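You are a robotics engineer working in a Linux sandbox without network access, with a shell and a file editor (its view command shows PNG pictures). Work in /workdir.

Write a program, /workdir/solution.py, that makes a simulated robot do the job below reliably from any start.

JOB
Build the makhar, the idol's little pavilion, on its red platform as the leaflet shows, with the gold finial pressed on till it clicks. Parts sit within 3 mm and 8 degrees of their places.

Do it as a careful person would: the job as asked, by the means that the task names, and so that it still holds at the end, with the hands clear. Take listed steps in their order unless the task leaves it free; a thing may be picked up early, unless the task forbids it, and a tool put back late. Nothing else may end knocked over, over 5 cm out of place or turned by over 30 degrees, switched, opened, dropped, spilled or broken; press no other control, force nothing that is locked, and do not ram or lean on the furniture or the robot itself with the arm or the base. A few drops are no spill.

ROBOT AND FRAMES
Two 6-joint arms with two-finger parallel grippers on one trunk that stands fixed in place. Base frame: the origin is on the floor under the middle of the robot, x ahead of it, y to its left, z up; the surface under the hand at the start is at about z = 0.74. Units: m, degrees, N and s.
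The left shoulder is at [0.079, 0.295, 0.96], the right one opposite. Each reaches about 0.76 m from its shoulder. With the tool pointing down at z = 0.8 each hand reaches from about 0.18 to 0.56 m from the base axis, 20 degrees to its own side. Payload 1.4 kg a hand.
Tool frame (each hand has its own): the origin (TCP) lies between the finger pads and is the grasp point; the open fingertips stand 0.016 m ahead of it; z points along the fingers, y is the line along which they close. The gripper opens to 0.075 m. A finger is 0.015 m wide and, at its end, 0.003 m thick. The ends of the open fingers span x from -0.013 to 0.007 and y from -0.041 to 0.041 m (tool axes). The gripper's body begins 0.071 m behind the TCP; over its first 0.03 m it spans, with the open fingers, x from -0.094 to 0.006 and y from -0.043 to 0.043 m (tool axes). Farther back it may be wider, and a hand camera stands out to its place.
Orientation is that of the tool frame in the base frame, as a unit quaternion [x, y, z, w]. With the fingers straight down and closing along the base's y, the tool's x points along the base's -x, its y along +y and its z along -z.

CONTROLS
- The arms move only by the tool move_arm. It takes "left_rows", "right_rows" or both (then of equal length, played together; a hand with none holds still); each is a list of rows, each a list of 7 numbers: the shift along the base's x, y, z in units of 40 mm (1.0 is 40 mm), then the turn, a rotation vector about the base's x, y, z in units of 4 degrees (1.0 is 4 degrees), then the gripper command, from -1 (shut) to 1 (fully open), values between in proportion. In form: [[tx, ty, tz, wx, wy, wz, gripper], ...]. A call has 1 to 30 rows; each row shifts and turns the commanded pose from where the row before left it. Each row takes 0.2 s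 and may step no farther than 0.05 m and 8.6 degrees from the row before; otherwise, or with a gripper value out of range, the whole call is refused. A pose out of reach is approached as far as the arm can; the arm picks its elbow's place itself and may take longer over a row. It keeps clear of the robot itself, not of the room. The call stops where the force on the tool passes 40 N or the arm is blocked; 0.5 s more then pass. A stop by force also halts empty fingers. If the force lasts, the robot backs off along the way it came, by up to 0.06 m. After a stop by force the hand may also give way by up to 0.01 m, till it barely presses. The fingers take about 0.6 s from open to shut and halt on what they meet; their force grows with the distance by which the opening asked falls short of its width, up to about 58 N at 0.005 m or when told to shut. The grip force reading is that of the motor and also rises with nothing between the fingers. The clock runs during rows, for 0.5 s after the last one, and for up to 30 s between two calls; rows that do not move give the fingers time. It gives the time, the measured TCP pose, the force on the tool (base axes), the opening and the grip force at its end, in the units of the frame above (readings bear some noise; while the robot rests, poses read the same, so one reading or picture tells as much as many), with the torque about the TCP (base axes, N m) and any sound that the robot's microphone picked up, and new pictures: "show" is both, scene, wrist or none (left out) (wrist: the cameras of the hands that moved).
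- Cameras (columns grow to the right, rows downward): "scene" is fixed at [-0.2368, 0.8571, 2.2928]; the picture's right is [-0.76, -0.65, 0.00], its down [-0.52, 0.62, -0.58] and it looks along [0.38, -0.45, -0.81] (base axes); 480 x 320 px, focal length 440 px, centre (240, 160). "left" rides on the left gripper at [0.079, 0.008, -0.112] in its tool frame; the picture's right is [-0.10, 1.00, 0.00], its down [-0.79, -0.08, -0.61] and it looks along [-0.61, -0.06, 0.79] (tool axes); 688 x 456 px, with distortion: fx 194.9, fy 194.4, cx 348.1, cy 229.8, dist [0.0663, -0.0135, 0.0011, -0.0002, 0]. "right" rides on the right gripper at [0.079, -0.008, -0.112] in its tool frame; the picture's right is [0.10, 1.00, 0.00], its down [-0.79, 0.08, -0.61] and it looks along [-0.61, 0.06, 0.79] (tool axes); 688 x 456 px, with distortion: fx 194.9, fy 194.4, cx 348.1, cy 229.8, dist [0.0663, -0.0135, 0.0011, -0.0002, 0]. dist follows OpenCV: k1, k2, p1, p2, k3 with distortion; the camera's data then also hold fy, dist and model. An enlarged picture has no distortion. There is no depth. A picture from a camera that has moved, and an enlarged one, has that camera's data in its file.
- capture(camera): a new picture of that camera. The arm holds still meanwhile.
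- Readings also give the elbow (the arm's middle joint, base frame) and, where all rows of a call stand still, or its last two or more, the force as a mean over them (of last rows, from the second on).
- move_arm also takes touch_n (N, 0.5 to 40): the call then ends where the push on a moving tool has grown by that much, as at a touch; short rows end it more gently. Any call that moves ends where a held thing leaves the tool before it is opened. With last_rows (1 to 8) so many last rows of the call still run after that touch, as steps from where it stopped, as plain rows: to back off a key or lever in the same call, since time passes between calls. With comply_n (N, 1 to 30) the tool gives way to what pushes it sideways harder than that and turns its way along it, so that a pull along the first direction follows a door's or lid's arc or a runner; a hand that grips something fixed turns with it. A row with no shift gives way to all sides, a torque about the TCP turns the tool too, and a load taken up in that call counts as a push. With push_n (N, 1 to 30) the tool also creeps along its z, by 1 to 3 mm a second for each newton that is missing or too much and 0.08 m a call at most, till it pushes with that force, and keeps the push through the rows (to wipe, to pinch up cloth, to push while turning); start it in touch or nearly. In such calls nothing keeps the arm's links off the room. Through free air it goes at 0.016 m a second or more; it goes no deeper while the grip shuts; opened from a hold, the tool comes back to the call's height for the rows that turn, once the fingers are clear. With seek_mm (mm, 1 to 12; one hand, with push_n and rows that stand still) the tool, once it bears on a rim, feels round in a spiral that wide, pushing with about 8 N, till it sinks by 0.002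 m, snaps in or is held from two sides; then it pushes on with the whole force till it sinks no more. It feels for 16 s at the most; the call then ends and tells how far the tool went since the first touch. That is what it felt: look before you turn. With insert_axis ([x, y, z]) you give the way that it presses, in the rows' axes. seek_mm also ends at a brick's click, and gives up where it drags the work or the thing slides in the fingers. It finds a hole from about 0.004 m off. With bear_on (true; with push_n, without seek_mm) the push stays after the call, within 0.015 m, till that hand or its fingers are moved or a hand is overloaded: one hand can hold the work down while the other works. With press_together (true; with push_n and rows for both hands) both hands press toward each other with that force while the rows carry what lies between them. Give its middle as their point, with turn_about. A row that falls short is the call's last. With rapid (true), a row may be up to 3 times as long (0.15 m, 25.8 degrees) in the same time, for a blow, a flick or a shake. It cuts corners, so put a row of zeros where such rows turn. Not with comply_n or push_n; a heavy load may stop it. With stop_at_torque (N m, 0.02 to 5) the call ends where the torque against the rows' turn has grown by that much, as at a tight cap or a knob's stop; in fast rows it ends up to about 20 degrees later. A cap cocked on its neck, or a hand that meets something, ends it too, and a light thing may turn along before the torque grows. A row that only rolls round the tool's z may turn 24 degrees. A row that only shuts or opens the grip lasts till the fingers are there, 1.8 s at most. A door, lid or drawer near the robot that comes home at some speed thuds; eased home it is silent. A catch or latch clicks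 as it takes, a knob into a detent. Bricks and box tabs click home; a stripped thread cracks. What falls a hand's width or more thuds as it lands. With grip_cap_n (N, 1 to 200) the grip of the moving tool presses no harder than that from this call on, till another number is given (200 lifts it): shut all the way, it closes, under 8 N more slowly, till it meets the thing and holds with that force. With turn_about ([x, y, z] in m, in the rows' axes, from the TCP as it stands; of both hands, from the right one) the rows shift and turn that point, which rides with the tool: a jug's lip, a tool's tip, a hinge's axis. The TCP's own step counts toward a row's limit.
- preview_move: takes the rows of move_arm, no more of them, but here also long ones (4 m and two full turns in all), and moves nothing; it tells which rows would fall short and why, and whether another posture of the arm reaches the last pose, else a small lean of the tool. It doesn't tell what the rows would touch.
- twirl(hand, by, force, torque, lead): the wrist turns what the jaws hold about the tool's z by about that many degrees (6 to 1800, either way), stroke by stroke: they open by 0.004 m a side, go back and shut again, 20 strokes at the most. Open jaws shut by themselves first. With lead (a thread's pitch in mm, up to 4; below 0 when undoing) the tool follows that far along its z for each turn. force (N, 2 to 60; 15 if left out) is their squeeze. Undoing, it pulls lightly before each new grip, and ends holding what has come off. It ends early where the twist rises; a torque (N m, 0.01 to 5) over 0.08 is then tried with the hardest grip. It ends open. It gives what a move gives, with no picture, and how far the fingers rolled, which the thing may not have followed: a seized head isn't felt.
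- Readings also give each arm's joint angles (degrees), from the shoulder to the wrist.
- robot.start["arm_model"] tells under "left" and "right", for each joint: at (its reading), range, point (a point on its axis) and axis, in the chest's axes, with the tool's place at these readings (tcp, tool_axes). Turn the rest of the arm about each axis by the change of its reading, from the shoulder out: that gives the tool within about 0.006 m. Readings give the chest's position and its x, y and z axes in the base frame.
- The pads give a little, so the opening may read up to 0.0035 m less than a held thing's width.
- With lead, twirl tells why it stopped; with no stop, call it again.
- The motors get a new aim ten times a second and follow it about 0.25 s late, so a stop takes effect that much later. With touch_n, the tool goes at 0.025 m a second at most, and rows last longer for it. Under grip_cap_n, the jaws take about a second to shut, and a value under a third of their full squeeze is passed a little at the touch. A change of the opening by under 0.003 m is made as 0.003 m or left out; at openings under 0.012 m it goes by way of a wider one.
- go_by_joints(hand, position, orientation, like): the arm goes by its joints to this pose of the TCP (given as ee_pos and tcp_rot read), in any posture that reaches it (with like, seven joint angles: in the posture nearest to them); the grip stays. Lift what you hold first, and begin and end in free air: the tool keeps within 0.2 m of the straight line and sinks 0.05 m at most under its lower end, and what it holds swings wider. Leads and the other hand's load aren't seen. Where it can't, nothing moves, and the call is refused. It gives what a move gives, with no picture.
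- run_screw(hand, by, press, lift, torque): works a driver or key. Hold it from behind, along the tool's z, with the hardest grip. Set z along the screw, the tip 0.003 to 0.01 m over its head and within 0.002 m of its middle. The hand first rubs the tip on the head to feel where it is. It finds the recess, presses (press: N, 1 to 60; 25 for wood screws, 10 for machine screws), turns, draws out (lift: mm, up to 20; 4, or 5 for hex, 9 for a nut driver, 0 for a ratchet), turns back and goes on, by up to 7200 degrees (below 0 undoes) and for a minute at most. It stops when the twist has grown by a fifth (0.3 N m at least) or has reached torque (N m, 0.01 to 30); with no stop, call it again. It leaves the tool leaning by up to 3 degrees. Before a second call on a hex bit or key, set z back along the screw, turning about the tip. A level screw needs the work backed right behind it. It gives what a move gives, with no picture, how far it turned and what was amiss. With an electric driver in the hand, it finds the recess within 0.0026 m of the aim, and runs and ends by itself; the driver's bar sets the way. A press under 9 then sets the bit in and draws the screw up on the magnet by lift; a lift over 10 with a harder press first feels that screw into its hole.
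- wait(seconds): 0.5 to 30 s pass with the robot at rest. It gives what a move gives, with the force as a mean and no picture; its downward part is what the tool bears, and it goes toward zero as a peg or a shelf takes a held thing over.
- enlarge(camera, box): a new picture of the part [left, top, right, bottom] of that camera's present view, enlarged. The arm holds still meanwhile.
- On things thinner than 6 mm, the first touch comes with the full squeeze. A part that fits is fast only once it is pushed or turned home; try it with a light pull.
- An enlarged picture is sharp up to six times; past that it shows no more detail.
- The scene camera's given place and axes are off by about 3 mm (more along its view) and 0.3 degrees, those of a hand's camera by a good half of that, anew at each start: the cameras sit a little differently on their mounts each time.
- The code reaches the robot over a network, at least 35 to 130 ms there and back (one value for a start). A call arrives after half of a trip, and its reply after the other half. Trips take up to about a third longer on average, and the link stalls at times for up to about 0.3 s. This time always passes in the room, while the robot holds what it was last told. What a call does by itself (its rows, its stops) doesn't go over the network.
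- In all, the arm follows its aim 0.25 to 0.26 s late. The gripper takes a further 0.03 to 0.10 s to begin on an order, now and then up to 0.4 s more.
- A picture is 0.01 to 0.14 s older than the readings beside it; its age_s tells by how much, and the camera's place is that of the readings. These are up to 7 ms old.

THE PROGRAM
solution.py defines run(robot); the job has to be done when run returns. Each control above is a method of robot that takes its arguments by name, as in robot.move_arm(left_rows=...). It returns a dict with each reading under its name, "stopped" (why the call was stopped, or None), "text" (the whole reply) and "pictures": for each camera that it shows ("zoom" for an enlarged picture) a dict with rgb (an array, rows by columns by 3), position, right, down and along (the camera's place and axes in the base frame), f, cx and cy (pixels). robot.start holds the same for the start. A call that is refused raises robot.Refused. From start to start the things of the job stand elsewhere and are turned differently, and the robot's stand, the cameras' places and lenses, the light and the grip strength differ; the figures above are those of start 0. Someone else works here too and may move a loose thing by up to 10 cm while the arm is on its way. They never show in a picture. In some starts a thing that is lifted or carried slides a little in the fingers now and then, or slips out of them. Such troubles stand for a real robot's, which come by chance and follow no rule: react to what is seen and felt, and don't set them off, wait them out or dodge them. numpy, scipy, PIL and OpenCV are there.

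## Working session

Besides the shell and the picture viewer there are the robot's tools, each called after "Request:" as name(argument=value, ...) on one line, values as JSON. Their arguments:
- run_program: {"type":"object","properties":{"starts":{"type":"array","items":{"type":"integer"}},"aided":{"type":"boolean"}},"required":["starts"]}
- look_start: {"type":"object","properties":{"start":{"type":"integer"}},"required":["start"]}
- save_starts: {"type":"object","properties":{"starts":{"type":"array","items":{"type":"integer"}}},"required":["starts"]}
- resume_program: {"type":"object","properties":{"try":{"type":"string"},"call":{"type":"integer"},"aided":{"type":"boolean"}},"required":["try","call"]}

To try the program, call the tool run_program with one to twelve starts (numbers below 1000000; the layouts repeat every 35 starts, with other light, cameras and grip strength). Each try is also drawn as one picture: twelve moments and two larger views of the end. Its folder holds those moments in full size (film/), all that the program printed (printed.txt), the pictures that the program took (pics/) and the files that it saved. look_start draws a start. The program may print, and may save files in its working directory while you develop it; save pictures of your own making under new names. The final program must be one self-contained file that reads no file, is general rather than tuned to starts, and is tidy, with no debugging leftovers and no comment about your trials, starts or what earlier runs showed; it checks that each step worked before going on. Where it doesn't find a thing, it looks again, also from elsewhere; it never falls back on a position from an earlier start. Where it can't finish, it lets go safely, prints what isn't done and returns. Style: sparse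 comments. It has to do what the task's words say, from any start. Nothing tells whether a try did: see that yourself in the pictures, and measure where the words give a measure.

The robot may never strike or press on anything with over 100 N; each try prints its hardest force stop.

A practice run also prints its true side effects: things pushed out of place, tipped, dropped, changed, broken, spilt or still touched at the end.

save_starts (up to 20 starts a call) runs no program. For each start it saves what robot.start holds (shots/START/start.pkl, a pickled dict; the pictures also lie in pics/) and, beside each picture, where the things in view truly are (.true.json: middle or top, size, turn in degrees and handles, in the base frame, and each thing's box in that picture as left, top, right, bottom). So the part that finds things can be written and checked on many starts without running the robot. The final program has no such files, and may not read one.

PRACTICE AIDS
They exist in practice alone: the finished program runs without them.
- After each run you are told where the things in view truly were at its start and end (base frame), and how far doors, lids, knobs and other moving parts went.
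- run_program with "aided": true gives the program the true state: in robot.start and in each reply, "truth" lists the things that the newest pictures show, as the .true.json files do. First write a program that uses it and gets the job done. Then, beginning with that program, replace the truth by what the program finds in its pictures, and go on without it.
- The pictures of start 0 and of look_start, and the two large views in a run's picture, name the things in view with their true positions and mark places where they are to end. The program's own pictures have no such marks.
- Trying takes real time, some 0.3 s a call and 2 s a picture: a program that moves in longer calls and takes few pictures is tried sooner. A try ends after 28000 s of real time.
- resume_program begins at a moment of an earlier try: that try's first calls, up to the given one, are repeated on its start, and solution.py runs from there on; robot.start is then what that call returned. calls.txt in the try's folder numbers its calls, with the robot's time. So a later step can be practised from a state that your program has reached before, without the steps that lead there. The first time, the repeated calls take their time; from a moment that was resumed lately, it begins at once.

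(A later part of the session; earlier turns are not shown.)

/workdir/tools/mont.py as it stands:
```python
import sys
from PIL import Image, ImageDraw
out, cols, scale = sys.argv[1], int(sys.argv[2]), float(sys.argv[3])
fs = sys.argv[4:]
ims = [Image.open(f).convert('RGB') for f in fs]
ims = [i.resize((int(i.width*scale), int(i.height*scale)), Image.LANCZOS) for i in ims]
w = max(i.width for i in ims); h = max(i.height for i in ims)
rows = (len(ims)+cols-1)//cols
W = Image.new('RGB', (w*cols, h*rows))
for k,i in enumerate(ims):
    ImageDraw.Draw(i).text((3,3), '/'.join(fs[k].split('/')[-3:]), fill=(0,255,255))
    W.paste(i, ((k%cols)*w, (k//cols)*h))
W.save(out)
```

View /workdir/runs/004_start0/film.png

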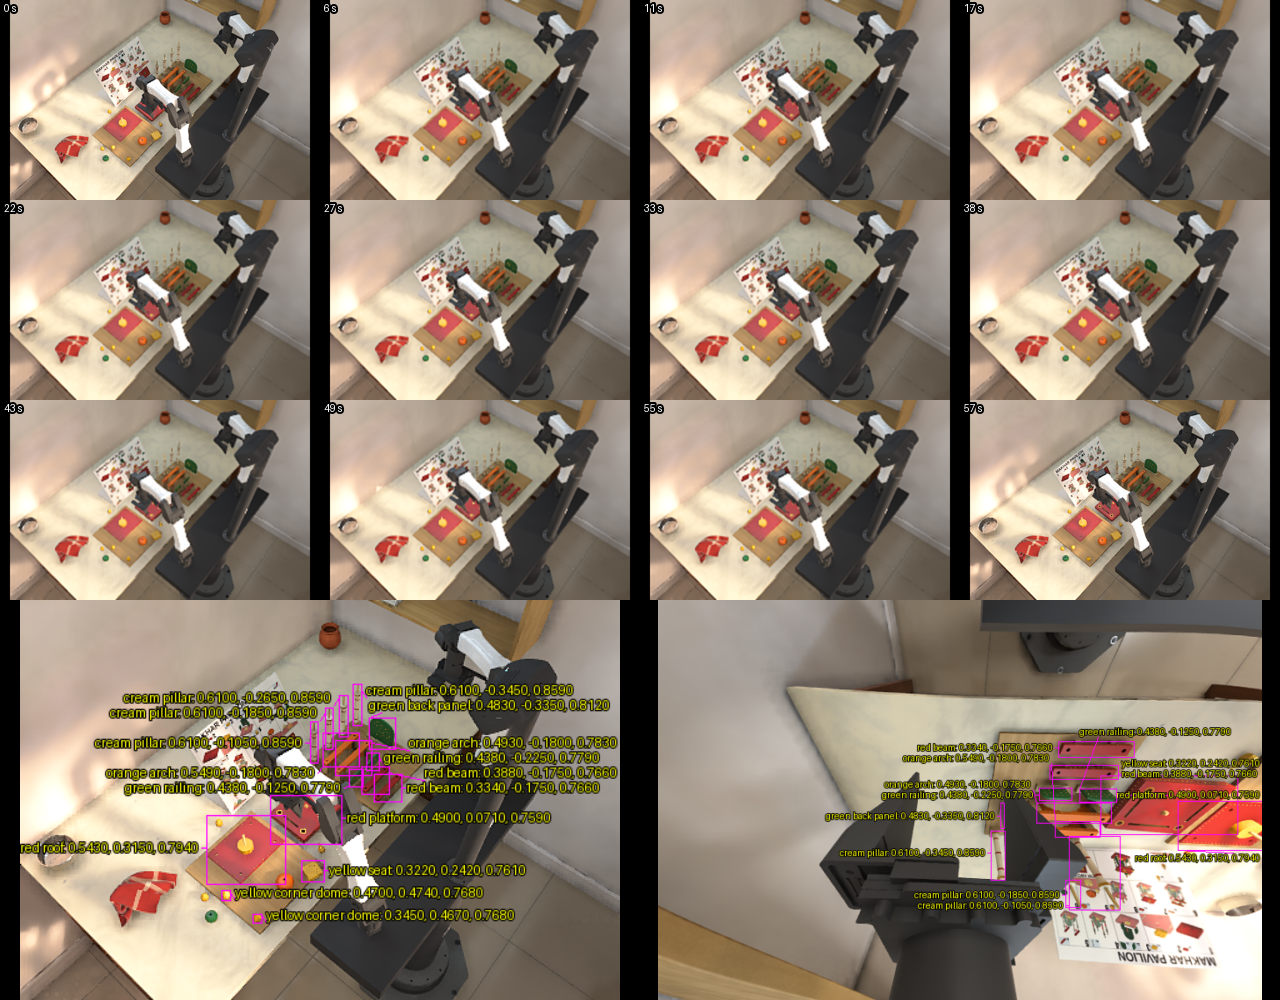

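```bash
cd /workdir && P=runs/004_start0/pics; python3 tools/mont.py /tmp/a.png 2 1 $P/078_zoom.png $P/079_zoom.png $P/082_left.png $P/083_zoom.png; python3 -c "
import json,pickle
import numpy as np
for s in range(35):
    seen={}
    for c in ['scene','left','right']:
        for t in json.load(open(f'shots/{s}/pics/000_{c}.true.json'))['things']:
            seen[(t['name'],tuple(t['centre']))]=t
    d=pickle.load(open(f'shots/{s}/start.pkl','rb'))
    g=lambda n:' '.join('%.3f,%.3f@%d'%(t['centre'][0],t['centre'][1],t['yaw'])+('T%d'%t['tilt'] if t['tilt'] else '') for k,t in sorted(seen.items()) if t['name']==n)
    p=d['pictures']['scene']
    print(s,'P',g('red platform'),'R',g('red roof'),'B',g('green back panel'),'S',g('yellow seat'),'D',g('yellow corner dome'),'cam',p['position'].round(2),int(p['f']),'L',np.round(d['left_ee_pos'],2),'R',np.round(d['right_ee_pos'],2), int(d['pictures']['left']['f']), d['pictures']['left']['rgb'].shape[1])
"
```

```text
0 P 0.490,0.071@-92 R 0.543,0.315@-90 B 0.483,-0.335@0 S 0.322,0.242@-16 D 0.345,0.467@77 0.470,0.474@-78 cam [-0.24  0.86  2.29] 439 L [0.33 0.21 0.99] R [ 0.28 -0.44  1.03] 194 688
1 P 0.545,-0.043@-90 R 0.543,0.215@-90 B 0.483,-0.435@0 S 0.309,0.131@59 D 0.297,0.422@-64 0.460,0.452@-25 cam [ 0.01 -0.41  1.71] 360 L [0.31 0.12 0.99] R [ 0.24 -0.49  0.98] 194 688
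2 P 0.464,0.014@-102 R 0.543,0.265@-90 B 0.483,-0.385@0 S 0.301,0.184@50T17 D 0.314,0.441@-72 0.351,0.500@-177 cam [-0.04  0.64  2.01] 403 L [0.31 0.12 0.99] R [ 0.26 -0.47  1.01] 194 688
3 P 0.507,0.050@-94 R 0.543,0.315@-90 B 0.483,-0.335@0 S 0.320,0.241@140 D 0.370,0.449@33 0.423,0.523@-150 cam [-0.11  0.94  2.3 ] 439 L [0.29 0.17 0.98] R [ 0.27 -0.45  0.98] 194 688
4 P 0.414,-0.079@-87 R 0.543,0.165@-90 B 0.483,-0.485@0 S 0.353,0.090@-90 D 0.323,0.302@159 0.342,0.380@-60 cam [0.11 0.9  1.75] 424 L [0.29 0.42 0.98] R [ 0.3  -0.25  1.01] 194 688
5 P 0.438,-0.104@-8 R 0.493,0.165@-90 B 0.433,-0.485@0 S 0.278,0.086@-15 D 0.312,0.366@-176 0.444,0.383@6T110 cam [-0.14 -0.68  1.46] 439 L [0.27 0.06 0.99] R [ 0.31 -0.24  1.02] 194 688
6 P 0.460,-0.045@-95 R 0.543,0.215@-90 B 0.483,-0.435@0 S 0.353,0.140@-90 D 0.539,0.350@-16 0.539,0.445@-44 cam [ 0.06 -0.3   2.18] 439 L [0.26 0.08 0.99] R [ 0.33 -0.21  0.99] 194 688
7 P 0.472,-0.083@-86 R 0.493,0.165@-90 B 0.433,-0.485@0 S 0.278,0.089@-107 D 0.309,0.333@17 0.354,0.401@110 cam [-0.02  0.64  1.96] 404 L [0.27 0.06 0.99] R [ 0.23 -0.5   1.01] 194 688
8 P 0.551,0.115@-86 R 0.544,0.425@-93 B 0.483,-0.285@0 S 0.328,0.291@-136 D 0.402,0.592@20T110 0.522,0.572@-5 cam [-0.12  1.29  2.07] 439 L [0.3  0.26 0.98] R [ 0.29 -0.41  0.98] 194 688
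9 P 0.482,0.070@15 R 0.593,0.315@-90 B 0.533,-0.335@0 S 0.355,0.246@57T19 D 0.394,0.472@67 0.576,0.450@160 cam [-0.2   1.36  1.94] 439 L [0.29 0.16 1.02] R [ 0.28 -0.44  0.98] 194 688
10 P 0.477,-0.043@-91 R 0.543,0.215@-90 B 0.483,-0.435@0 S 0.300,0.133@0T22 D 0.475,0.457@-35 0.535,0.422@157 cam [ 0.17 -0.04  1.87] 367 L [0.28 0.43 0.98] R [ 0.24 -0.49  0.98] 194 688
11 P 0.467,0.065@7 R 0.543,0.315@-90 B 0.483,-0.335@0 S 0.353,0.240@-90 D 0.319,0.542@108 0.537,0.555@49 cam [-0.   -0.34  1.73] 432 L [0.34 0.2  0.99] R [ 0.28 -0.44  1.01] 194 688
12 P 0.470,0.007@-81 R 0.593,0.265@-90 B 0.533,-0.385@0 S 0.403,0.190@-90 D 0.327,0.376@-64T110 0.462,0.469@17 cam [ 0.22 -0.55  1.7 ] 439 L [0.3  0.15 1.01] R [ 0.26 -0.47  1.02] 194 688
13 P 0.527,0.056@-88 R 0.543,0.315@-90 B 0.483,-0.335@0 S 0.353,0.240@-90 D 0.354,0.487@0 0.510,0.558@-109 cam [0.17 0.04 1.88] 368 L [0.34 0.21 0.99] R [ 0.27 -0.45  0.98] 194 688
14 P 0.508,0.016@-88 R 0.543,0.265@-90 B 0.483,-0.385@0 S 0.294,0.188@58T14 D 0.409,0.379@5 0.477,0.466@-98 cam [-0.07  0.09  2.13] 439 L [0.3  0.16 0.99] R [ 0.26 -0.47  0.98] 194 688
15 P 0.464,-0.003@13 R 0.543,0.265@-90 B 0.483,-0.385@0 S 0.300,0.199@-68T18 D 0.321,0.457@85 0.366,0.487@-91 cam [-0.11  1.18  2.07] 439 L [0.27 0.45 0.98] R [ 0.26 -0.47  0.98] 194 688
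16 P 0.465,0.125@-14 R 0.593,0.365@-90 B 0.533,-0.285@0 S 0.393,0.296@80 D 0.432,0.608@18 0.569,0.598@158 cam [ 0.21 -0.44  1.74] 364 L [0.23 0.5  1.01] R [ 0.29 -0.42  0.98] 194 688
17 P 0.462,-0.091@-82 R 0.493,0.165@-90 B 0.433,-0.485@0 S 0.265,0.091@62 D 0.223,0.280@86T90 0.484,0.342@-36 cam [-0.41  0.82  2.14] 439 L [0.3  0.4  0.98] R [ 0.32 -0.24  0.99] 194 688
18 P 0.445,-0.107@-91 R 0.493,0.165@-90 B 0.433,-0.485@0 S 0.303,0.090@-90 D 0.273,0.374@147 0.351,0.331@-75 cam [-0.08 -0.48  1.7 ] 355 L [0.27 0.01 0.99] R [ 0.3  -0.26  0.98] 194 688
19 P 0.524,-0.090@-101 R 0.543,0.165@-90 B 0.483,-0.485@0 S 0.353,0.090@-90 D 0.276,0.374@19T90 0.423,0.386@-15T90 cam [-0.03  0.87  1.73] 415 L [0.29 0.42 0.98] R [ 0.36 -0.22  0.99] 194 688
20 P 0.558,0.109@-95 R 0.593,0.365@-90 B 0.512,-0.283@-1 S 0.403,0.290@-90 D 0.380,0.583@-61 0.386,0.514@129 cam [-0.01  0.77  1.48] 320 L [0.29 0.17 1.02] R [ 0.28 -0.44  0.98] 194 688
21 P 0.498,-0.036@-85 R 0.543,0.215@-90 B 0.483,-0.435@0 S 0.299,0.144@32T17 D 0.362,0.433@-128 0.499,0.359@-105 cam [0.2  0.55 1.67] 284 L [0.26 0.08 0.99] R [ 0.32 -0.24  1.03] 194 688
22 P 0.490,0.061@-89 R 0.543,0.315@-90 B 0.481,-0.333@1 S 0.353,0.240@-90 D 0.270,0.448@-96T90 0.476,0.537@10T110 cam [0.24 1.1  1.73] 436 L [0.29 0.16 1.02] R [ 0.28 -0.44  0.98] 194 688
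23 P 0.514,0.002@-85 R 0.543,0.265@-90 B 0.483,-0.385@0 S 0.291,0.199@29T14 D 0.287,0.409@100 0.406,0.361@-154 cam [0.07 1.09 1.66] 439 L [0.31 0.13 0.99] R [ 0.26 -0.47  0.99] 194 688
24 P 0.481,0.126@-92 R 0.543,0.365@-90 B 0.483,-0.285@0 S 0.353,0.290@-90 D 0.349,0.573@-168 0.414,0.455@120 cam [0.   0.95 1.85] 418 L [0.33 0.21 0.99] R [ 0.29 -0.42  0.98] 194 688
25 P 0.483,0.025@-91 R 0.543,0.265@-90 B 0.483,-0.385@0 S 0.286,0.396@-69T13 D 0.372,0.427@-117 0.428,0.483@1T90 cam [-0.22  0.79  2.33] 439 L [0.31 0.12 0.99] R [ 0.25 -0.48  0.99] 194 688
26 P 0.508,0.008@-85 R 0.543,0.265@-90 B 0.483,-0.385@0 S 0.331,0.201@10 D 0.378,0.483@3 0.489,0.499@-18 cam [-0.02 -0.07  2.17] 439 L [0.31 0.14 0.99] R [ 0.26 -0.47  0.98] 194 688
27 P 0.497,0.108@-86 R 0.543,0.365@-90 B 0.483,-0.285@0 S 0.353,0.290@-90 D 0.418,0.454@24 0.511,0.608@-179 cam [-0.52  1.39  1.84] 439 L [0.22 0.5  0.99] R [ 0.29 -0.42  0.98] 194 688
28 P 0.473,-0.042@-91 R 0.543,0.215@-90 B 0.483,-0.435@0 S 0.353,0.140@-90 D 0.391,0.393@-55 0.427,0.326@20 cam [-0.1   0.63  2.  ] 391 L [0.32 0.12 0.99] R [ 0.25 -0.48  1.02] 194 688
29 P 0.452,-0.092@-84 R 0.493,0.165@-90 B 0.433,-0.485@0 S 0.303,0.090@-90 D 0.271,0.337@-138 0.454,0.344@-65 cam [-0.08  0.6   1.95] 424 L [0.27 0.06 0.99] R [ 0.33 -0.31  0.99] 194 688
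30 P 0.455,-0.097@-95 R 0.493,0.165@-90 B 0.433,-0.485@0 S 0.303,0.090@-90 D 0.219,0.291@-91T90 0.382,0.248@-160 cam [-0.24 -0.63  1.92] 439 L [0.27 0.04 0.99] R [ 0.31 -0.24  0.99] 194 688
31 P 0.466,-0.055@168 R 0.543,0.215@-90 B 0.483,-0.435@0 S 0.353,0.140@-90 D 0.373,0.434@126 0.467,0.359@111 cam [ 0.13 -0.48  1.71] 378 L [0.28 0.44 0.98] R [ 0.24 -0.49  0.99] 194 688
32 P 0.516,0.005@78 R 0.540,0.274@-90 B 0.483,-0.385@0 S 0.350,0.198@-90 D 0.414,0.355@152 0.465,0.412@147 cam [0.07 0.64 1.57] 329 L [0.25 0.1  1.01] R [ 0.33 -0.22  0.99] 194 688
33 P 0.461,0.013@77 R 0.593,0.265@-90 B 0.533,-0.385@0 S 0.403,0.190@-90 D 0.359,0.491@-161 0.475,0.467@-120 cam [-0.05  0.94  1.73] 429 L [0.31 0.11 0.99] R [ 0.27 -0.45  0.98] 194 688
34 P 0.533,-0.094@-95 R 0.543,0.165@-90 B 0.483,-0.485@0 S 0.353,0.090@-90 D 0.490,0.363@-2 0.534,0.359@103 cam [-0.28  1.46  1.31] 439 L [0.29 0.41 0.98] R [ 0.22 -0.51  0.98] 194 688
```

View /tmp/a.png

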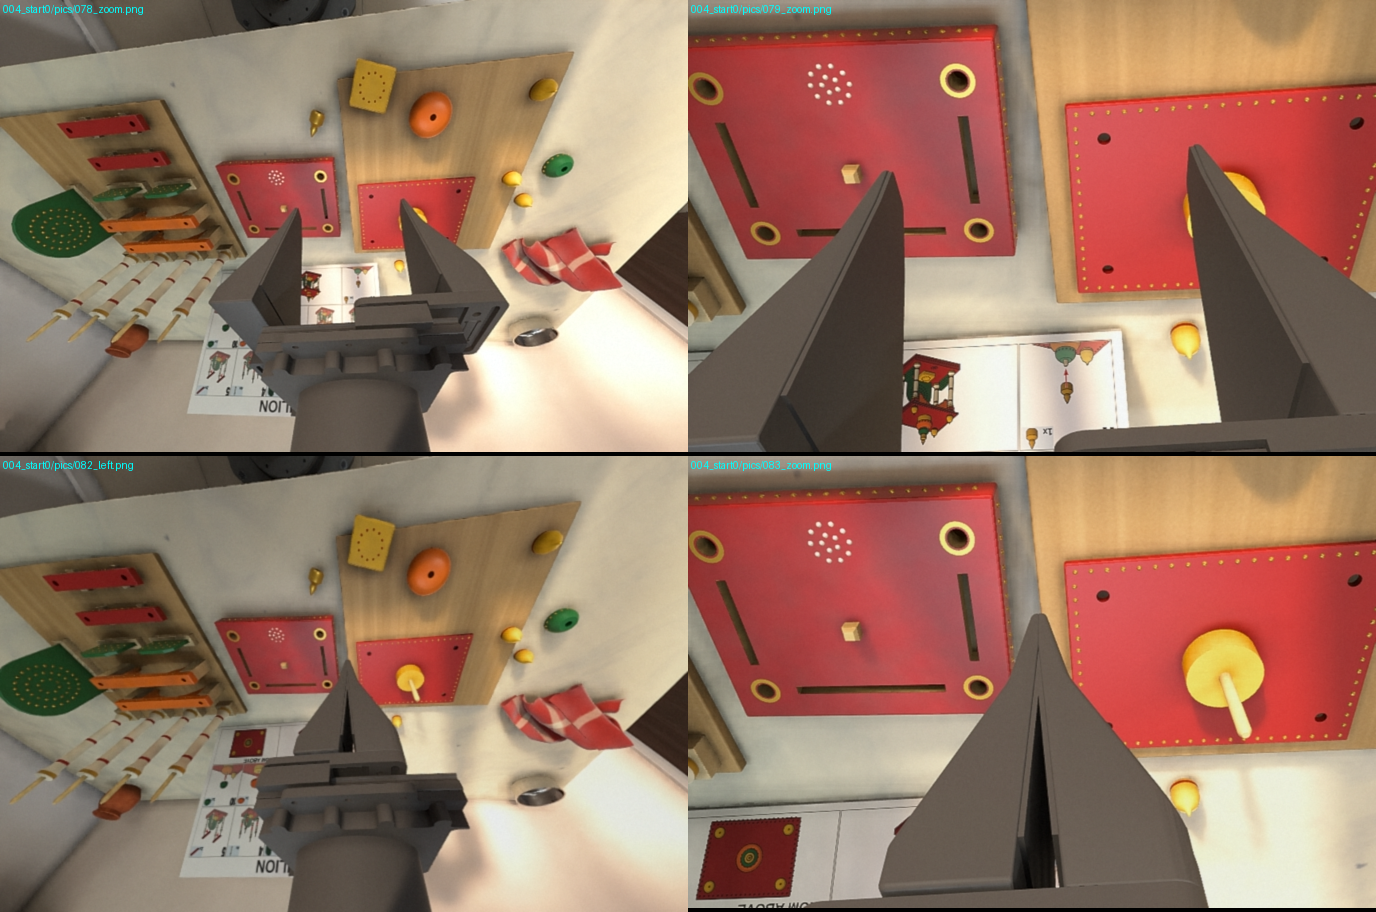

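```bash
cd /workdir && cat > tools/top0.py <<'EOF'
import json,pickle,sys,cv2
import numpy as np
tiles=[]
for s in range(int(sys.argv[1]),int(sys.argv[2])):
    d=pickle.load(open(f'shots/{s}/start.pkl','rb'))
    th=sum((json.load(open(f'shots/{s}/pics/000_{c}.true.json'))['things'] for c in ['scene','left','right']),[])
    px=[t['centre'] for t in th if t['name']=='cream pillar']
    dx=px[0][0]-0.61; dy=max(p[1] for p in px)+0.105
    p=d['pictures']['left']
    xs=np.arange(0.72,0.20,-0.00125)+dx; ys=np.arange(0.62,0.04,-0.00125)+dy
    X,Y=np.meshgrid(xs,ys,indexing='ij')
    P=np.stack([X,Y,0*X+0.76],-1)-p['position']
    z=P@p['along']; x=P@p['right']/z; y=P@p['down']/z
    r2=x*x+y*y; k=1+p['dist'][0]*r2+p['dist'][1]*r2*r2
    im=cv2.remap(p['rgb'],(p['f']*x*k+p['cx']).astype('f4'),(p['f']*y*k+p['cy']).astype('f4'),cv2.INTER_CUBIC)[:416,:464].copy()
    cv2.putText(im,str(s),(5,25),0,0.8,(0,0,255),2)
    tiles.append(im)
while len(tiles)%4: tiles.append(tiles[0]*0)
cv2.imwrite(sys.argv[3],np.vstack([np.hstack(tiles[i:i+4]) for i in range(0,len(tiles),4)])[...,::-1])
EOF
python3 tools/top0.py 0 12 /tmp/a.png;python3 tools/top0.py 12 24 /tmp/b.png;python3 tools/top0.py 24 35 /tmp/c.png
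```

```text
(no output)
```

View /tmp/a.png

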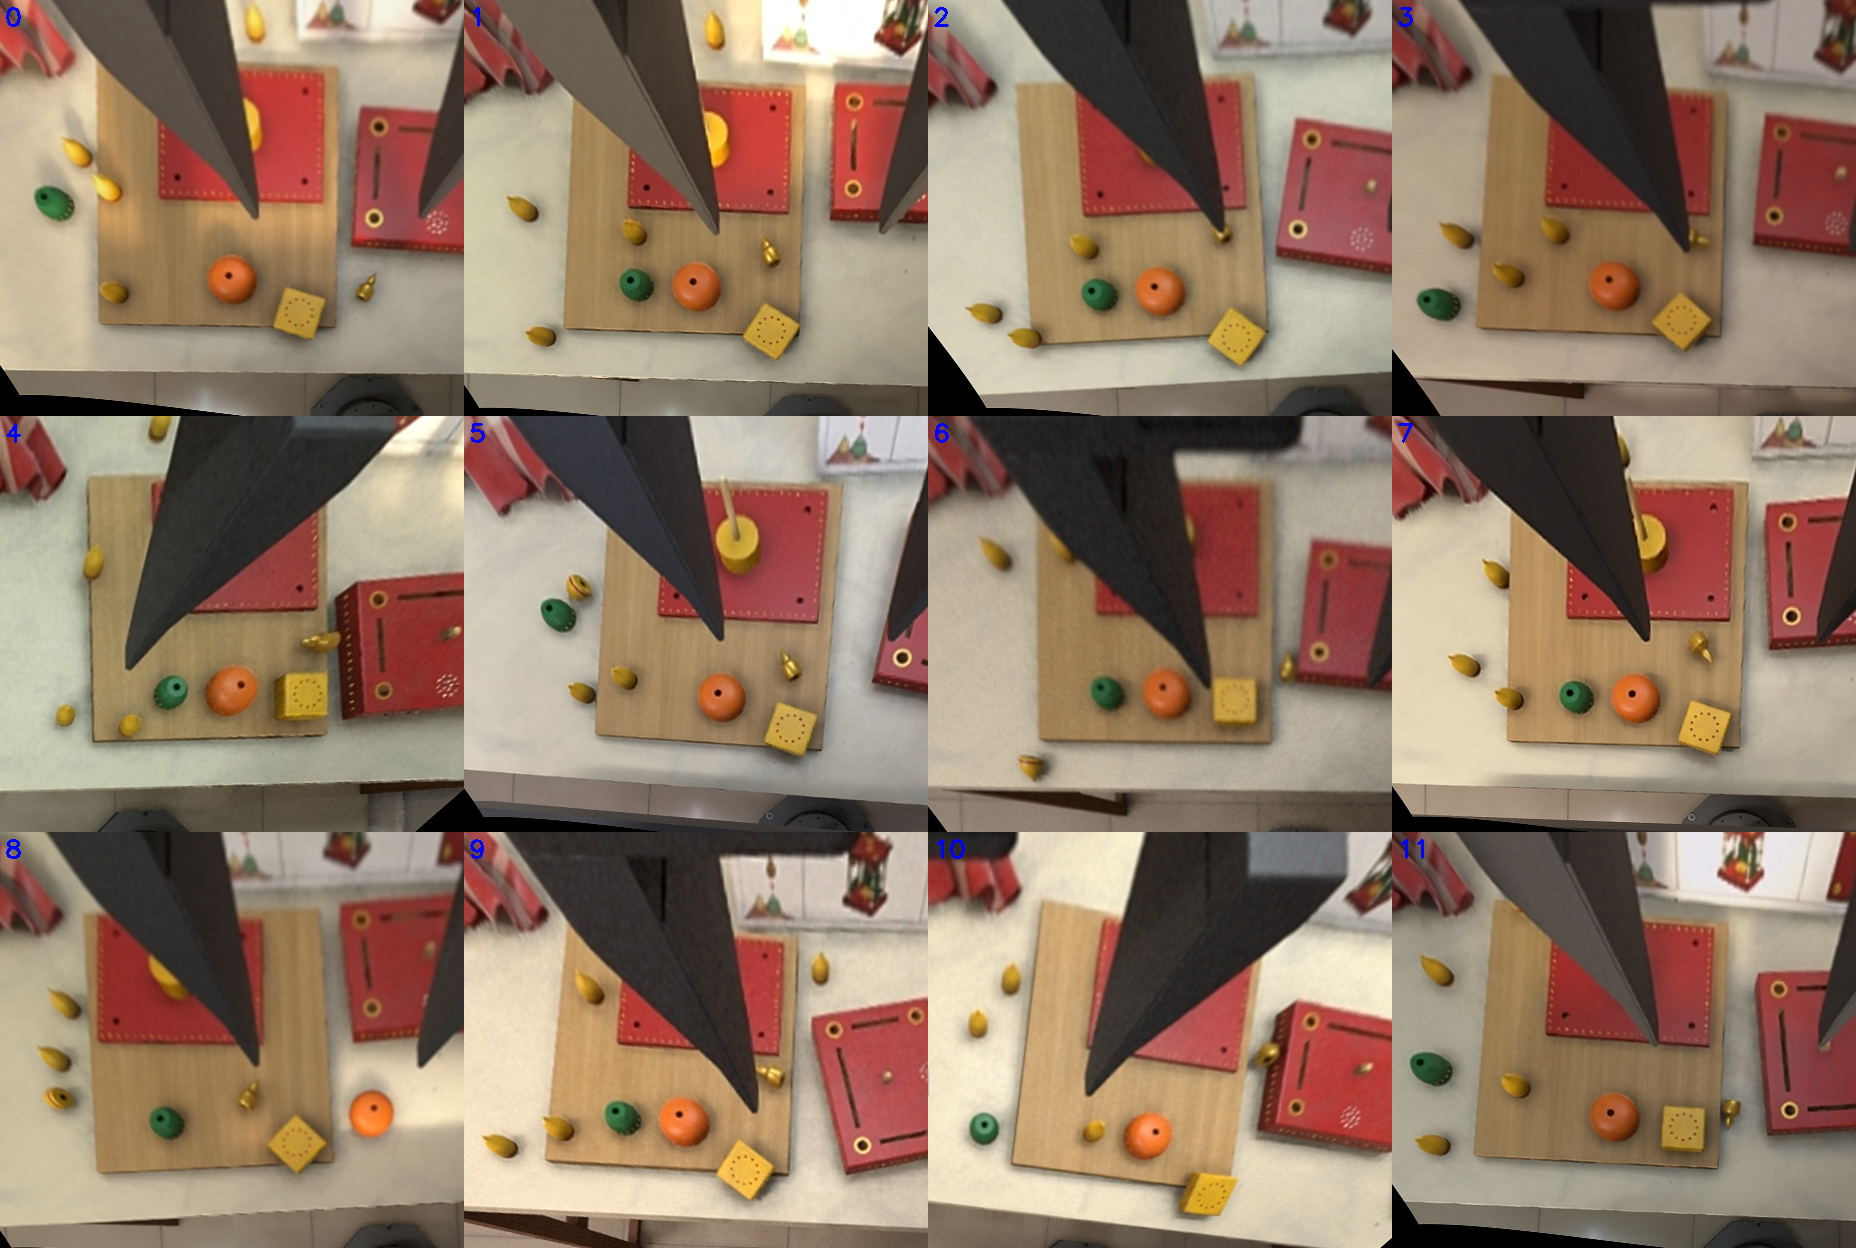

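View /tmp/b.png

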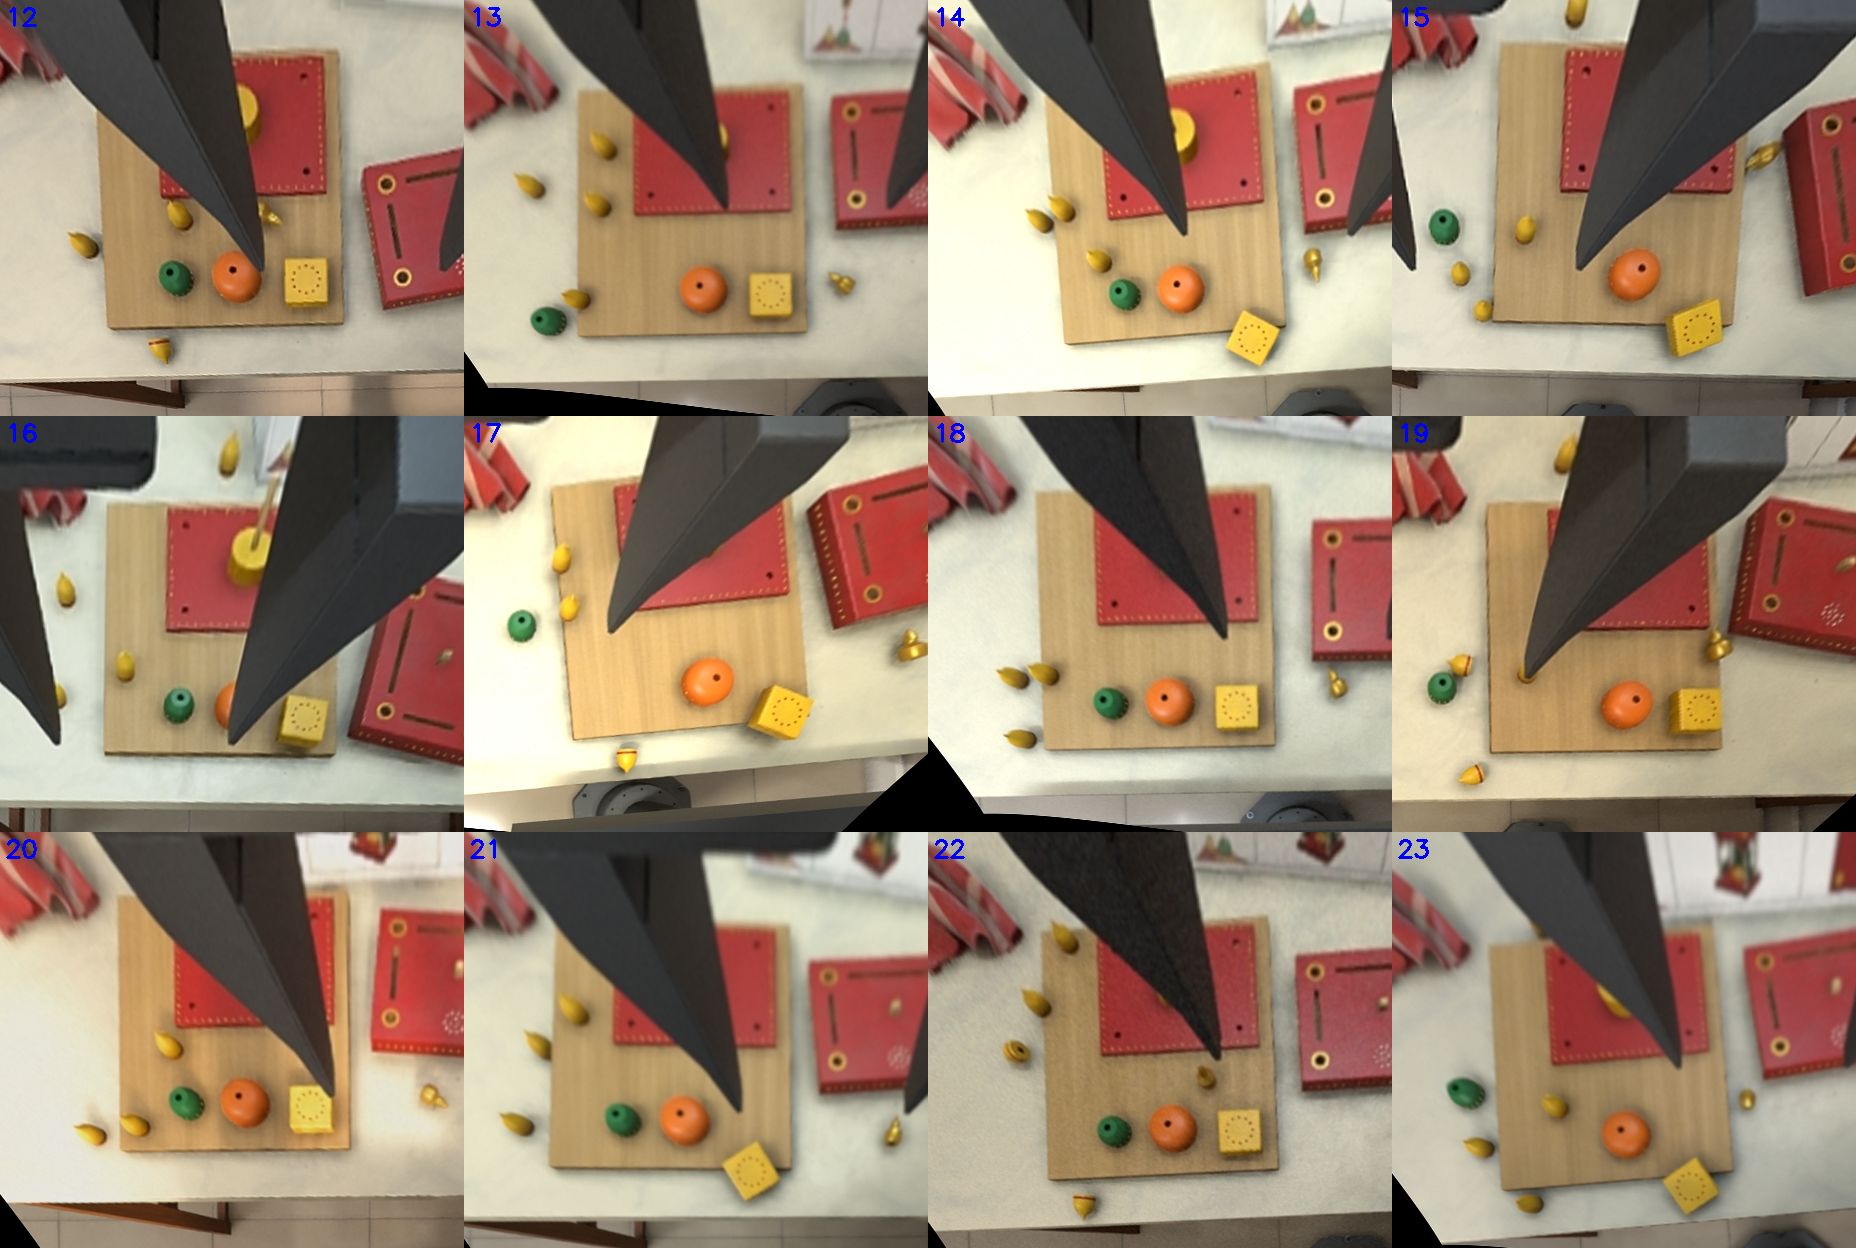

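View /tmp/c.png

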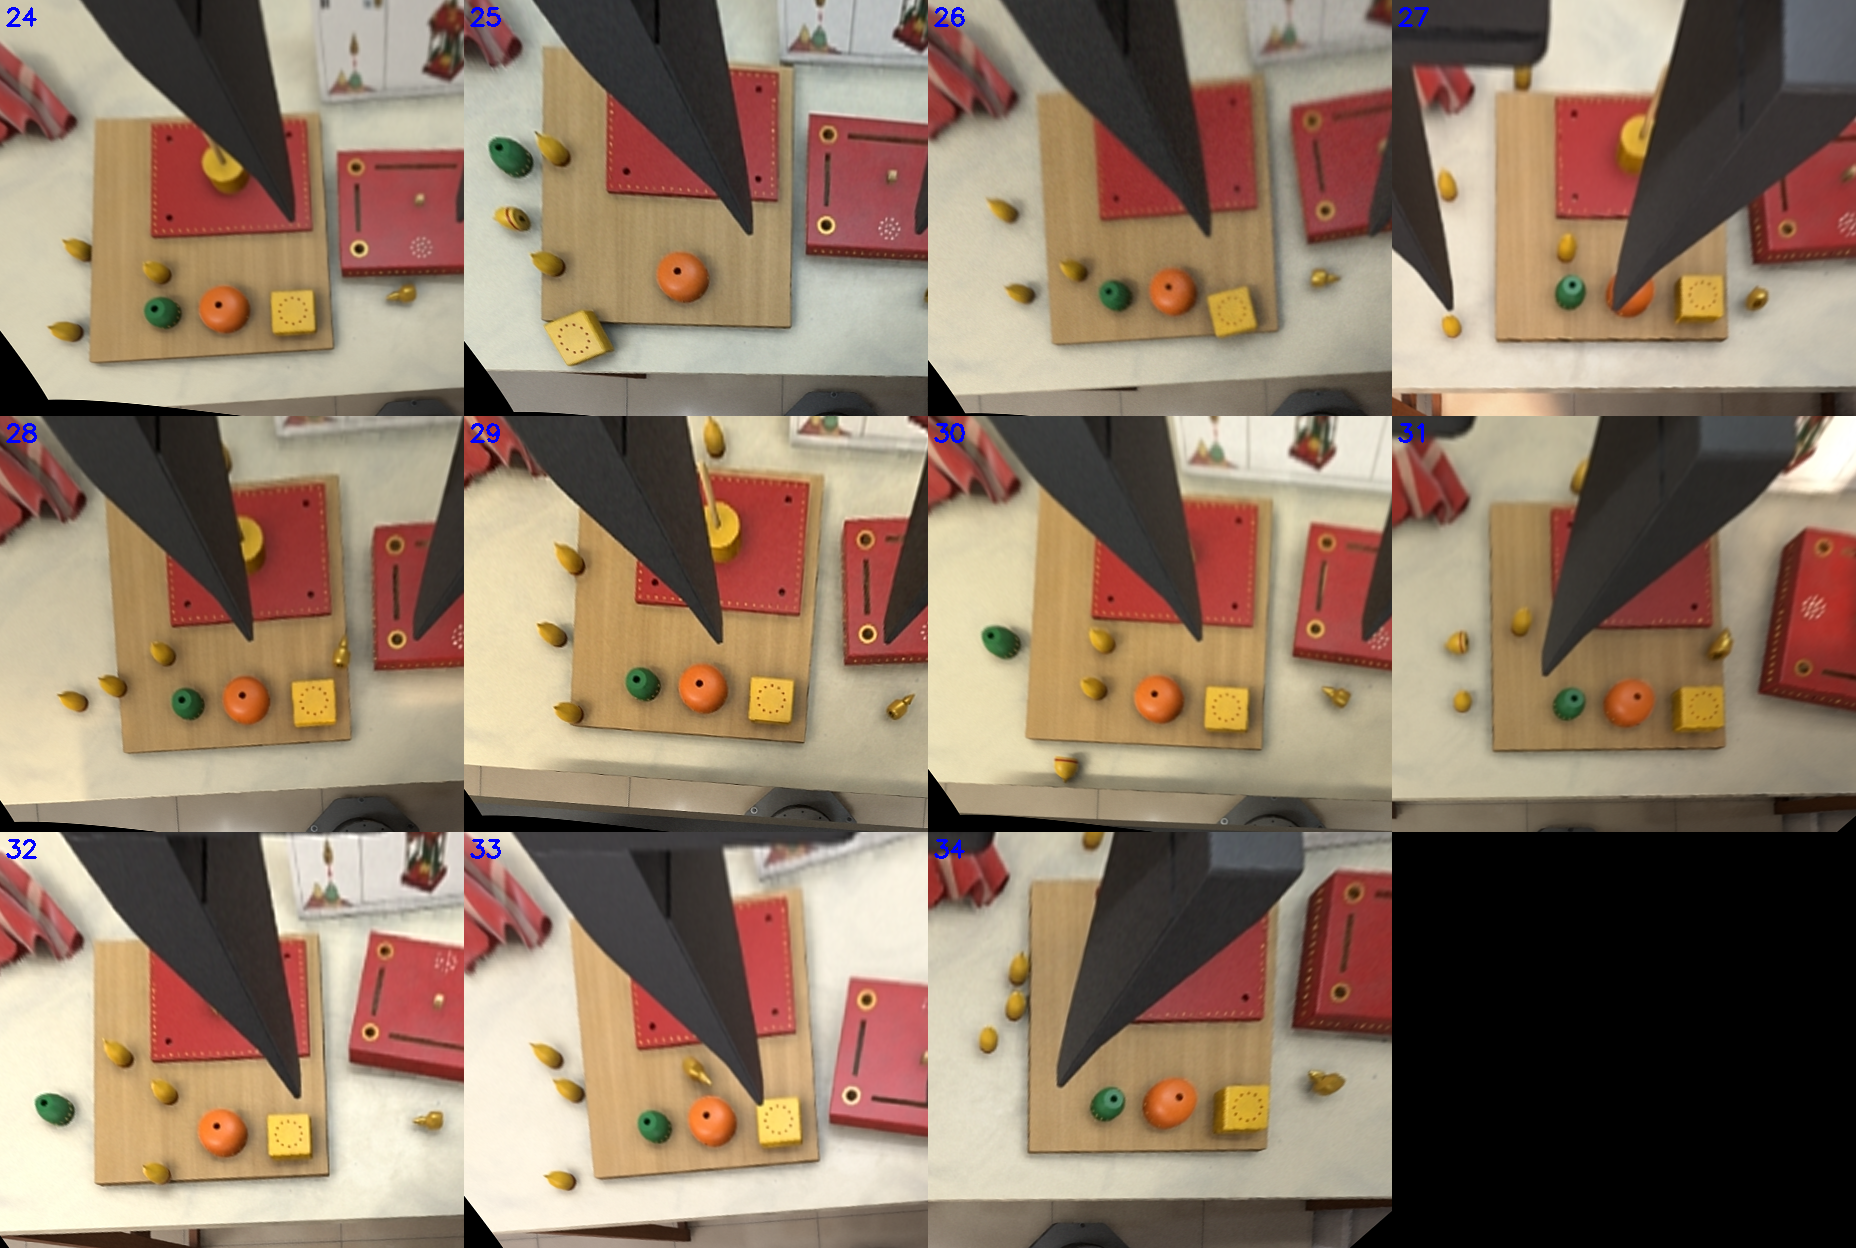

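```bash
cd /workdir
mkdir -p src exp && cat > src/kin.py <<'EOF'
import numpy as np
from scipy.spatial.transform import Rotation

rad, deg = np.radians, np.degrees
UP = np.array([0.0, 0.0, 1.0])
HANDS = ("left", "right")


def unit(v):
    v = np.asarray(v, float)
    return v / np.maximum(np.linalg.norm(v, axis=-1, keepdims=True), 1e-12)


def rotation(w):
    return Rotation.from_rotvec(w).as_matrix()


def rotvec(R):
    return Rotation.from_matrix(R).as_rotvec()


def pose(p=(0, 0, 0), R=None, yaw=0.0):
    T = np.eye(4)
    T[:3, :3] = rotation([0, 0, yaw]) if R is None else R
    T[:3, 3] = p
    return T


def inv(T):
    return pose(-T[:3, :3].T @ T[:3, 3], T[:3, :3].T)


def apply(T, points):
    return np.asarray(points, float) @ T[:3, :3].T + T[:3, 3]


def tool_pose(p, yaw, lean):
    """Fingers down, heading `yaw`, tips swung forward by `lean` about the closing line."""
    return pose(p, rotation([0, 0, yaw]) @ rotation([0, np.pi - lean, 0]))


SHOULDER, UPPER, FORE, FORE_BEND, WRIST, HAND, CRANK = 0.02, 0.264, 0.2523, rad(13.76), 0.0739, 0.1667, 0.044
LOW = rad([-120, -88, 14, -88, -88, -118])
HIGH = rad([120, 118, 175, 88, 88, 118])
BASE = {"left": np.array([0.0598, 0.3001, 0.96]), "right": np.array([0.0598, -0.2999, 0.96])}


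def frames(base, q):
    """Elbow, wrist centres, tool position and tool axes for rows of joint angles."""
    q = np.asarray(q, float)
    out = np.stack([np.cos(q[..., 0]), np.sin(q[..., 0]), 0 * q[..., 0]], -1)
    side = np.cross(UP, out)

    def ray(a):
        return np.sin(a)[..., None] * out + np.cos(a)[..., None] * UP

    pitch = q[..., 1] + q[..., 2] + q[..., 3]
    elbow = base + SHOULDER * out + UPPER * ray(q[..., 1])
    wrist = elbow + FORE * ray(q[..., 1] + q[..., 2] - FORE_BEND)
    hub = wrist + WRIST * ray(pitch)
    z = np.cos(q[..., 4:5]) * ray(pitch) + np.sin(q[..., 4:5]) * side
    x0 = ray(pitch + np.pi / 2)
    x = np.cos(q[..., 5:6]) * x0 + np.sin(q[..., 5:6]) * np.cross(z, x0)
    return elbow, wrist, hub, hub + HAND * z + CRANK * x, np.stack([x, np.cross(z, x), z], -1)


def forward(base, q):
    p, R = frames(base, q)[3:]
    return pose(p, R)


def joints(base, T):
    """Joint angles for tool poses; NaN where the arm is too short."""
    x, z = T[..., :3, 0], T[..., :3, 2]
    hub = T[..., :3, 3] - HAND * z - CRANK * x - base
    turn = np.arctan2(hub[..., 1], hub[..., 0])
    out = np.stack([np.cos(turn), np.sin(turn), 0 * turn], -1)
    pitch = np.arctan2((z * out).sum(-1), z[..., 2]) % (2 * np.pi)
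    swing = np.arcsin(np.clip((z * np.cross(UP, out)).sum(-1), -1, 1))
    r = np.hypot(hub[..., 0], hub[..., 1]) - WRIST * np.sin(pitch) - SHOULDER
    h = hub[..., 2] - WRIST * np.cos(pitch)
    c = (r * r + h * h - UPPER ** 2 - FORE ** 2) / (2 * UPPER * FORE)
    bend = np.where(abs(c) < 1, np.arccos(np.clip(c, -1, 1)), np.nan)
    lift = np.arctan2(r, h) - np.arctan2(FORE * np.sin(bend), UPPER + FORE * np.cos(bend))
    x0 = np.cos(pitch)[..., None] * out - np.sin(pitch)[..., None] * UP
    roll = np.arctan2((x * np.cross(z, x0)).sum(-1), (x * x0).sum(-1))
    return np.stack([turn, lift, bend + FORE_BEND, pitch - lift - bend - FORE_BEND, swing, roll], -1)
EOF
cat > exp/simple.py <<'EOF'
import sys, pickle
sys.path.insert(0,'/workdir/src')
from kin import *
class Sim:
    def __init__(s, robot):
        s.robot=robot; s.r=robot.start
        s.cmd={h:s.meas(h) for h in HANDS}; s.g={h:1.0 for h in HANDS}; s.shots=[]; s.log=[]
    def meas(s,h):
        return pose(s.r[h+'_ee_pos'], Rotation.from_quat(s.r[h+'_tcp_rot']).as_matrix())
    def send(s,h,Ts,**k):
        rows=[]
        for T in Ts:
            c=s.cmd[h]
            rows.append([float(v) for v in (*((T[:3,3]-c[:3,3])/0.04),*(deg(rotvec(T[:3,:3]@c[:3,:3].T))/4),s.g[h])]); s.cmd[h]=T
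        for i in range(0,len(rows),30):
            s.r=s.robot.move_arm(**{h+'_rows':rows[i:i+30]},**k)
            if s.r['stopped']:
                print('STOP',s.r['stopped']); s.cmd[h]=s.meas(h); break
        s.log.append((h,s.cmd[h],{k:v for k,v in s.r.items() if k not in('pictures',)}))
        return s.r
    def goj(s,h,T):
        a=joints(BASE[h],s.cmd[h]); b=joints(BASE[h],T)
        if not ((b>LOW)&(b<HIGH)).all():
            print('unreachable',T[:3,3],deg(b).round()); return False
        n=1
        while True:
            Ts=[forward(BASE[h],a+(b-a)*i/n) for i in range(n+1)]
            if all(np.linalg.norm(A[:3,3]-B[:3,3])<0.035 and np.linalg.norm(rotvec(A[:3,:3]@B[:3,:3].T))<rad(8) for A,B in zip(Ts,Ts[1:])): break
            n+=1
        s.send(h,Ts[1:]+[Ts[-1]]*2); return True
    def gol(s,h,T,step=0.02,**k):
        A=s.cmd[h]; w=rotvec(T[:3,:3]@A[:3,:3].T); d=T[:3,3]-A[:3,3]
        n=int(max(1,np.ceil(np.linalg.norm(d)/step),np.ceil(np.linalg.norm(w)/rad(6))))
        return s.send(h,[pose(A[:3,3]+d*i/n,rotation(w*i/n)@A[:3,:3]) for i in range(1,n+1)],**k)
    def grip(s,h,w,**k):
        s.g[h]=float(np.clip(w/0.075*2-1,-1,1)); return s.send(h,[s.cmd[h]],**k)
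    def cam(s,c):
        p=s.robot.start['pictures'][c]
        C=pose(p['position'],np.stack([p['right'],p['down'],p['along']],1))
        if c!='scene':
            st=s.robot.start
            C=s.meas(c)@inv(pose(st[c+'_ee_pos'],Rotation.from_quat(st[c+'_tcp_rot']).as_matrix()))@C
        return C,p
    def look(s,c,P,radius,tag=''):
        C,p=s.cam(c); H,W=p['rgb'].shape[:2]
        X=apply(inv(C),P)
        if X[2]<0.02: return
        x=X[:2]/X[2]; r2=x@x; k=1+p['dist'][0]*r2+p['dist'][1]*r2*r2 if 'dist' in p else 1
        u=p['f']*x*k+[p['cx'],p['cy']]
        if not(0<u[0]<W and 0<u[1]<H): return
        hh=min(max(p['f']*radius/X[2],H/12),H/2); hw=hh*W/H
        u=np.clip(u,[hw,hh],[W-hw,H-hh])
        return s.box(c,[u[0]-hw,u[1]-hh,u[0]+hw,u[1]+hh],tag)
    def box(s,c,b,tag=''):
        r=s.robot.enlarge(camera=c,box=[int(round(v)) for v in b])
        s.shots.append(dict(cam=c,tag=tag,pic=r['pictures']['zoom'],truth=r.get('truth'),r={k:v for k,v in s.r.items() if k not in('pictures','text','truth')}))
        return r['pictures']['zoom']
    def save(s):
        pickle.dump(s.shots,open('shots.pkl','wb')); pickle.dump(s.log,open('log.pkl','wb'))
    def truth(s,name):
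        return [t for t in s.robot.start['truth'] if t['name']==name]
EOF
python3 -c "
import sys; sys.path.insert(0,'src')
from kin import *
import pickle
for s in range(0,35,7):
    d=pickle.load(open(f'shots/{s}/start.pkl','rb'))
    print(d['chest position'], d['chest axes'])
    for h in HANDS:
        T=pose(d[h+'_ee_pos'],Rotation.from_quat(d[h+'_tcp_rot']).as_matrix())
        p=d['pictures'][h]; C=pose(p['position'],np.stack([p['right'],p['down'],p['along']],1))
        M=inv(T)@C
        print(deg(joints(BASE[h],T)).round(2), d['arm_model'][h]['at'], M[:3,3].round(4), deg(rotvec(M[:3,:3])).round(2))
"
cat > solution.py <<'EOF'
import sys
sys.path.insert(0,'/workdir/exp')
from simple import *
def run(robot):
    s=Sim(robot)
    # gripper seen from the other hand
    s.goj('right',tool_pose([0.33,-0.22,1.06],rad(90),rad(45)))
    for yaw in (0,-90,60):
        s.goj('left',tool_pose([0.33,0.1,0.96],rad(yaw),0))
        for w in (0.075,0.0):
            s.grip('left',w)
            s.look('right',[0.33,0.1,1.07],0.17,'grip')
            s.look('right',[0.33,0.1,0.99],0.06,'grip')
        s.look('scene',[0.33,0.1,1.05],0.15,'grip')
    s.save()
EOF
```

```text
[-0.0002, 0.0001, 0.9599] [[1.0, 0.0, 0.0], [0.0, 1.0, 0.0], [0.0, 0.0, 1.0]]
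[-14.8   11.19  90.85  77.39  -0.8  -14.57] [14.8, 11.25, 0.0, 90.87, 77.4, 89.23, 14.64] [ 0.0795  0.0076 -0.1129] [-28.41 -31.29  91.73]
[-28.59   6.47  87.3   86.06  -0.56 -28.36] [-28.57, 6.35, 0.0, 87.5, 85.93, 90.53, -28.39] [ 0.0788 -0.0073 -0.1113] [-30.58 -27.78  81.05]
[-0.0001, 0.0002, 0.9601] [[1.0, 0.0, 0.0], [0.0, 1.0, 0.0], [0.0, 0.0, 1.0]]
[-44.16  16.9   83.51  78.7    0.39 -43.81] [44.18, 16.83, 0.0, 83.68, 78.6, 90.44, 43.86] [ 0.0796  0.0085 -0.1128] [-28.57 -31.35  91.76]
[-43.23   3.84  94.25  81.37  -1.07 -42.89] [-43.28, 3.83, 0.0, 94.34, 81.32, 90.99, -42.96] [ 0.0787 -0.0079 -0.1111] [-30.74 -27.7   81.09]
[-0.0001, 0.0, 0.96] [[1.0, 0.0004, 0.0], [-0.0004, 1.0, 0.0], [0.0, 0.0, 1.0]]
[-27.29   8.85  93.49  76.49   0.73 -27.16] [27.35, 8.87, 0.0, 93.55, 76.43, 90.76, 27.23] [ 0.0782  0.0075 -0.1129] [-28.48 -31.21  91.74]
[-34.1    5.13  98.38  76.77  -1.02 -33.98] [-34.15, 5.1, 0.0, 98.45, 76.75, 91.06, -34.01] [ 0.0802 -0.0082 -0.1108] [-30.53 -27.59  81.05]
[0.0001, 0.0001, 0.9598] [[1.0, 0.0, 0.0], [0.0, 1.0, 0.0], [0.0, 0.0, 1.0]]
[-41.64  11.84  90.36  78.57  -0.52 -41.18] [41.63, 11.8, 0.0, 90.45, 78.48, 89.49, 41.2] [ 0.0792  0.0073 -0.1128] [-28.46 -31.41  91.77]
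[11.84  8.22 84.19 86.96  0.22 11.61] [11.8, 8.15, 0.0, 84.33, 86.83, 89.7, 11.61] [ 0.0788 -0.0078 -0.1114] [-30.65 -27.73  81.2 ]
[0.0001, -0.0003, 0.9599] [[1.0, 0.0004, 0.0], [-0.0004, 1.0, 0.0], [0.0, 0.0, 1.0]]
[-31.49  16.5   83.97  78.5    0.09 -31.6 ] [31.54, 16.58, 0.0, 83.94, 78.5, 90.13, 31.57] [ 0.0785  0.0082 -0.1127] [-28.43 -31.34  91.76]
[-38.18   5.2   89.65  84.89  -0.52 -37.95] [-38.18, 5.15, 0.0, 89.84, 84.73, 90.54, -37.99] [ 0.0787 -0.0081 -0.1113] [-30.54 -27.71  80.95]
```

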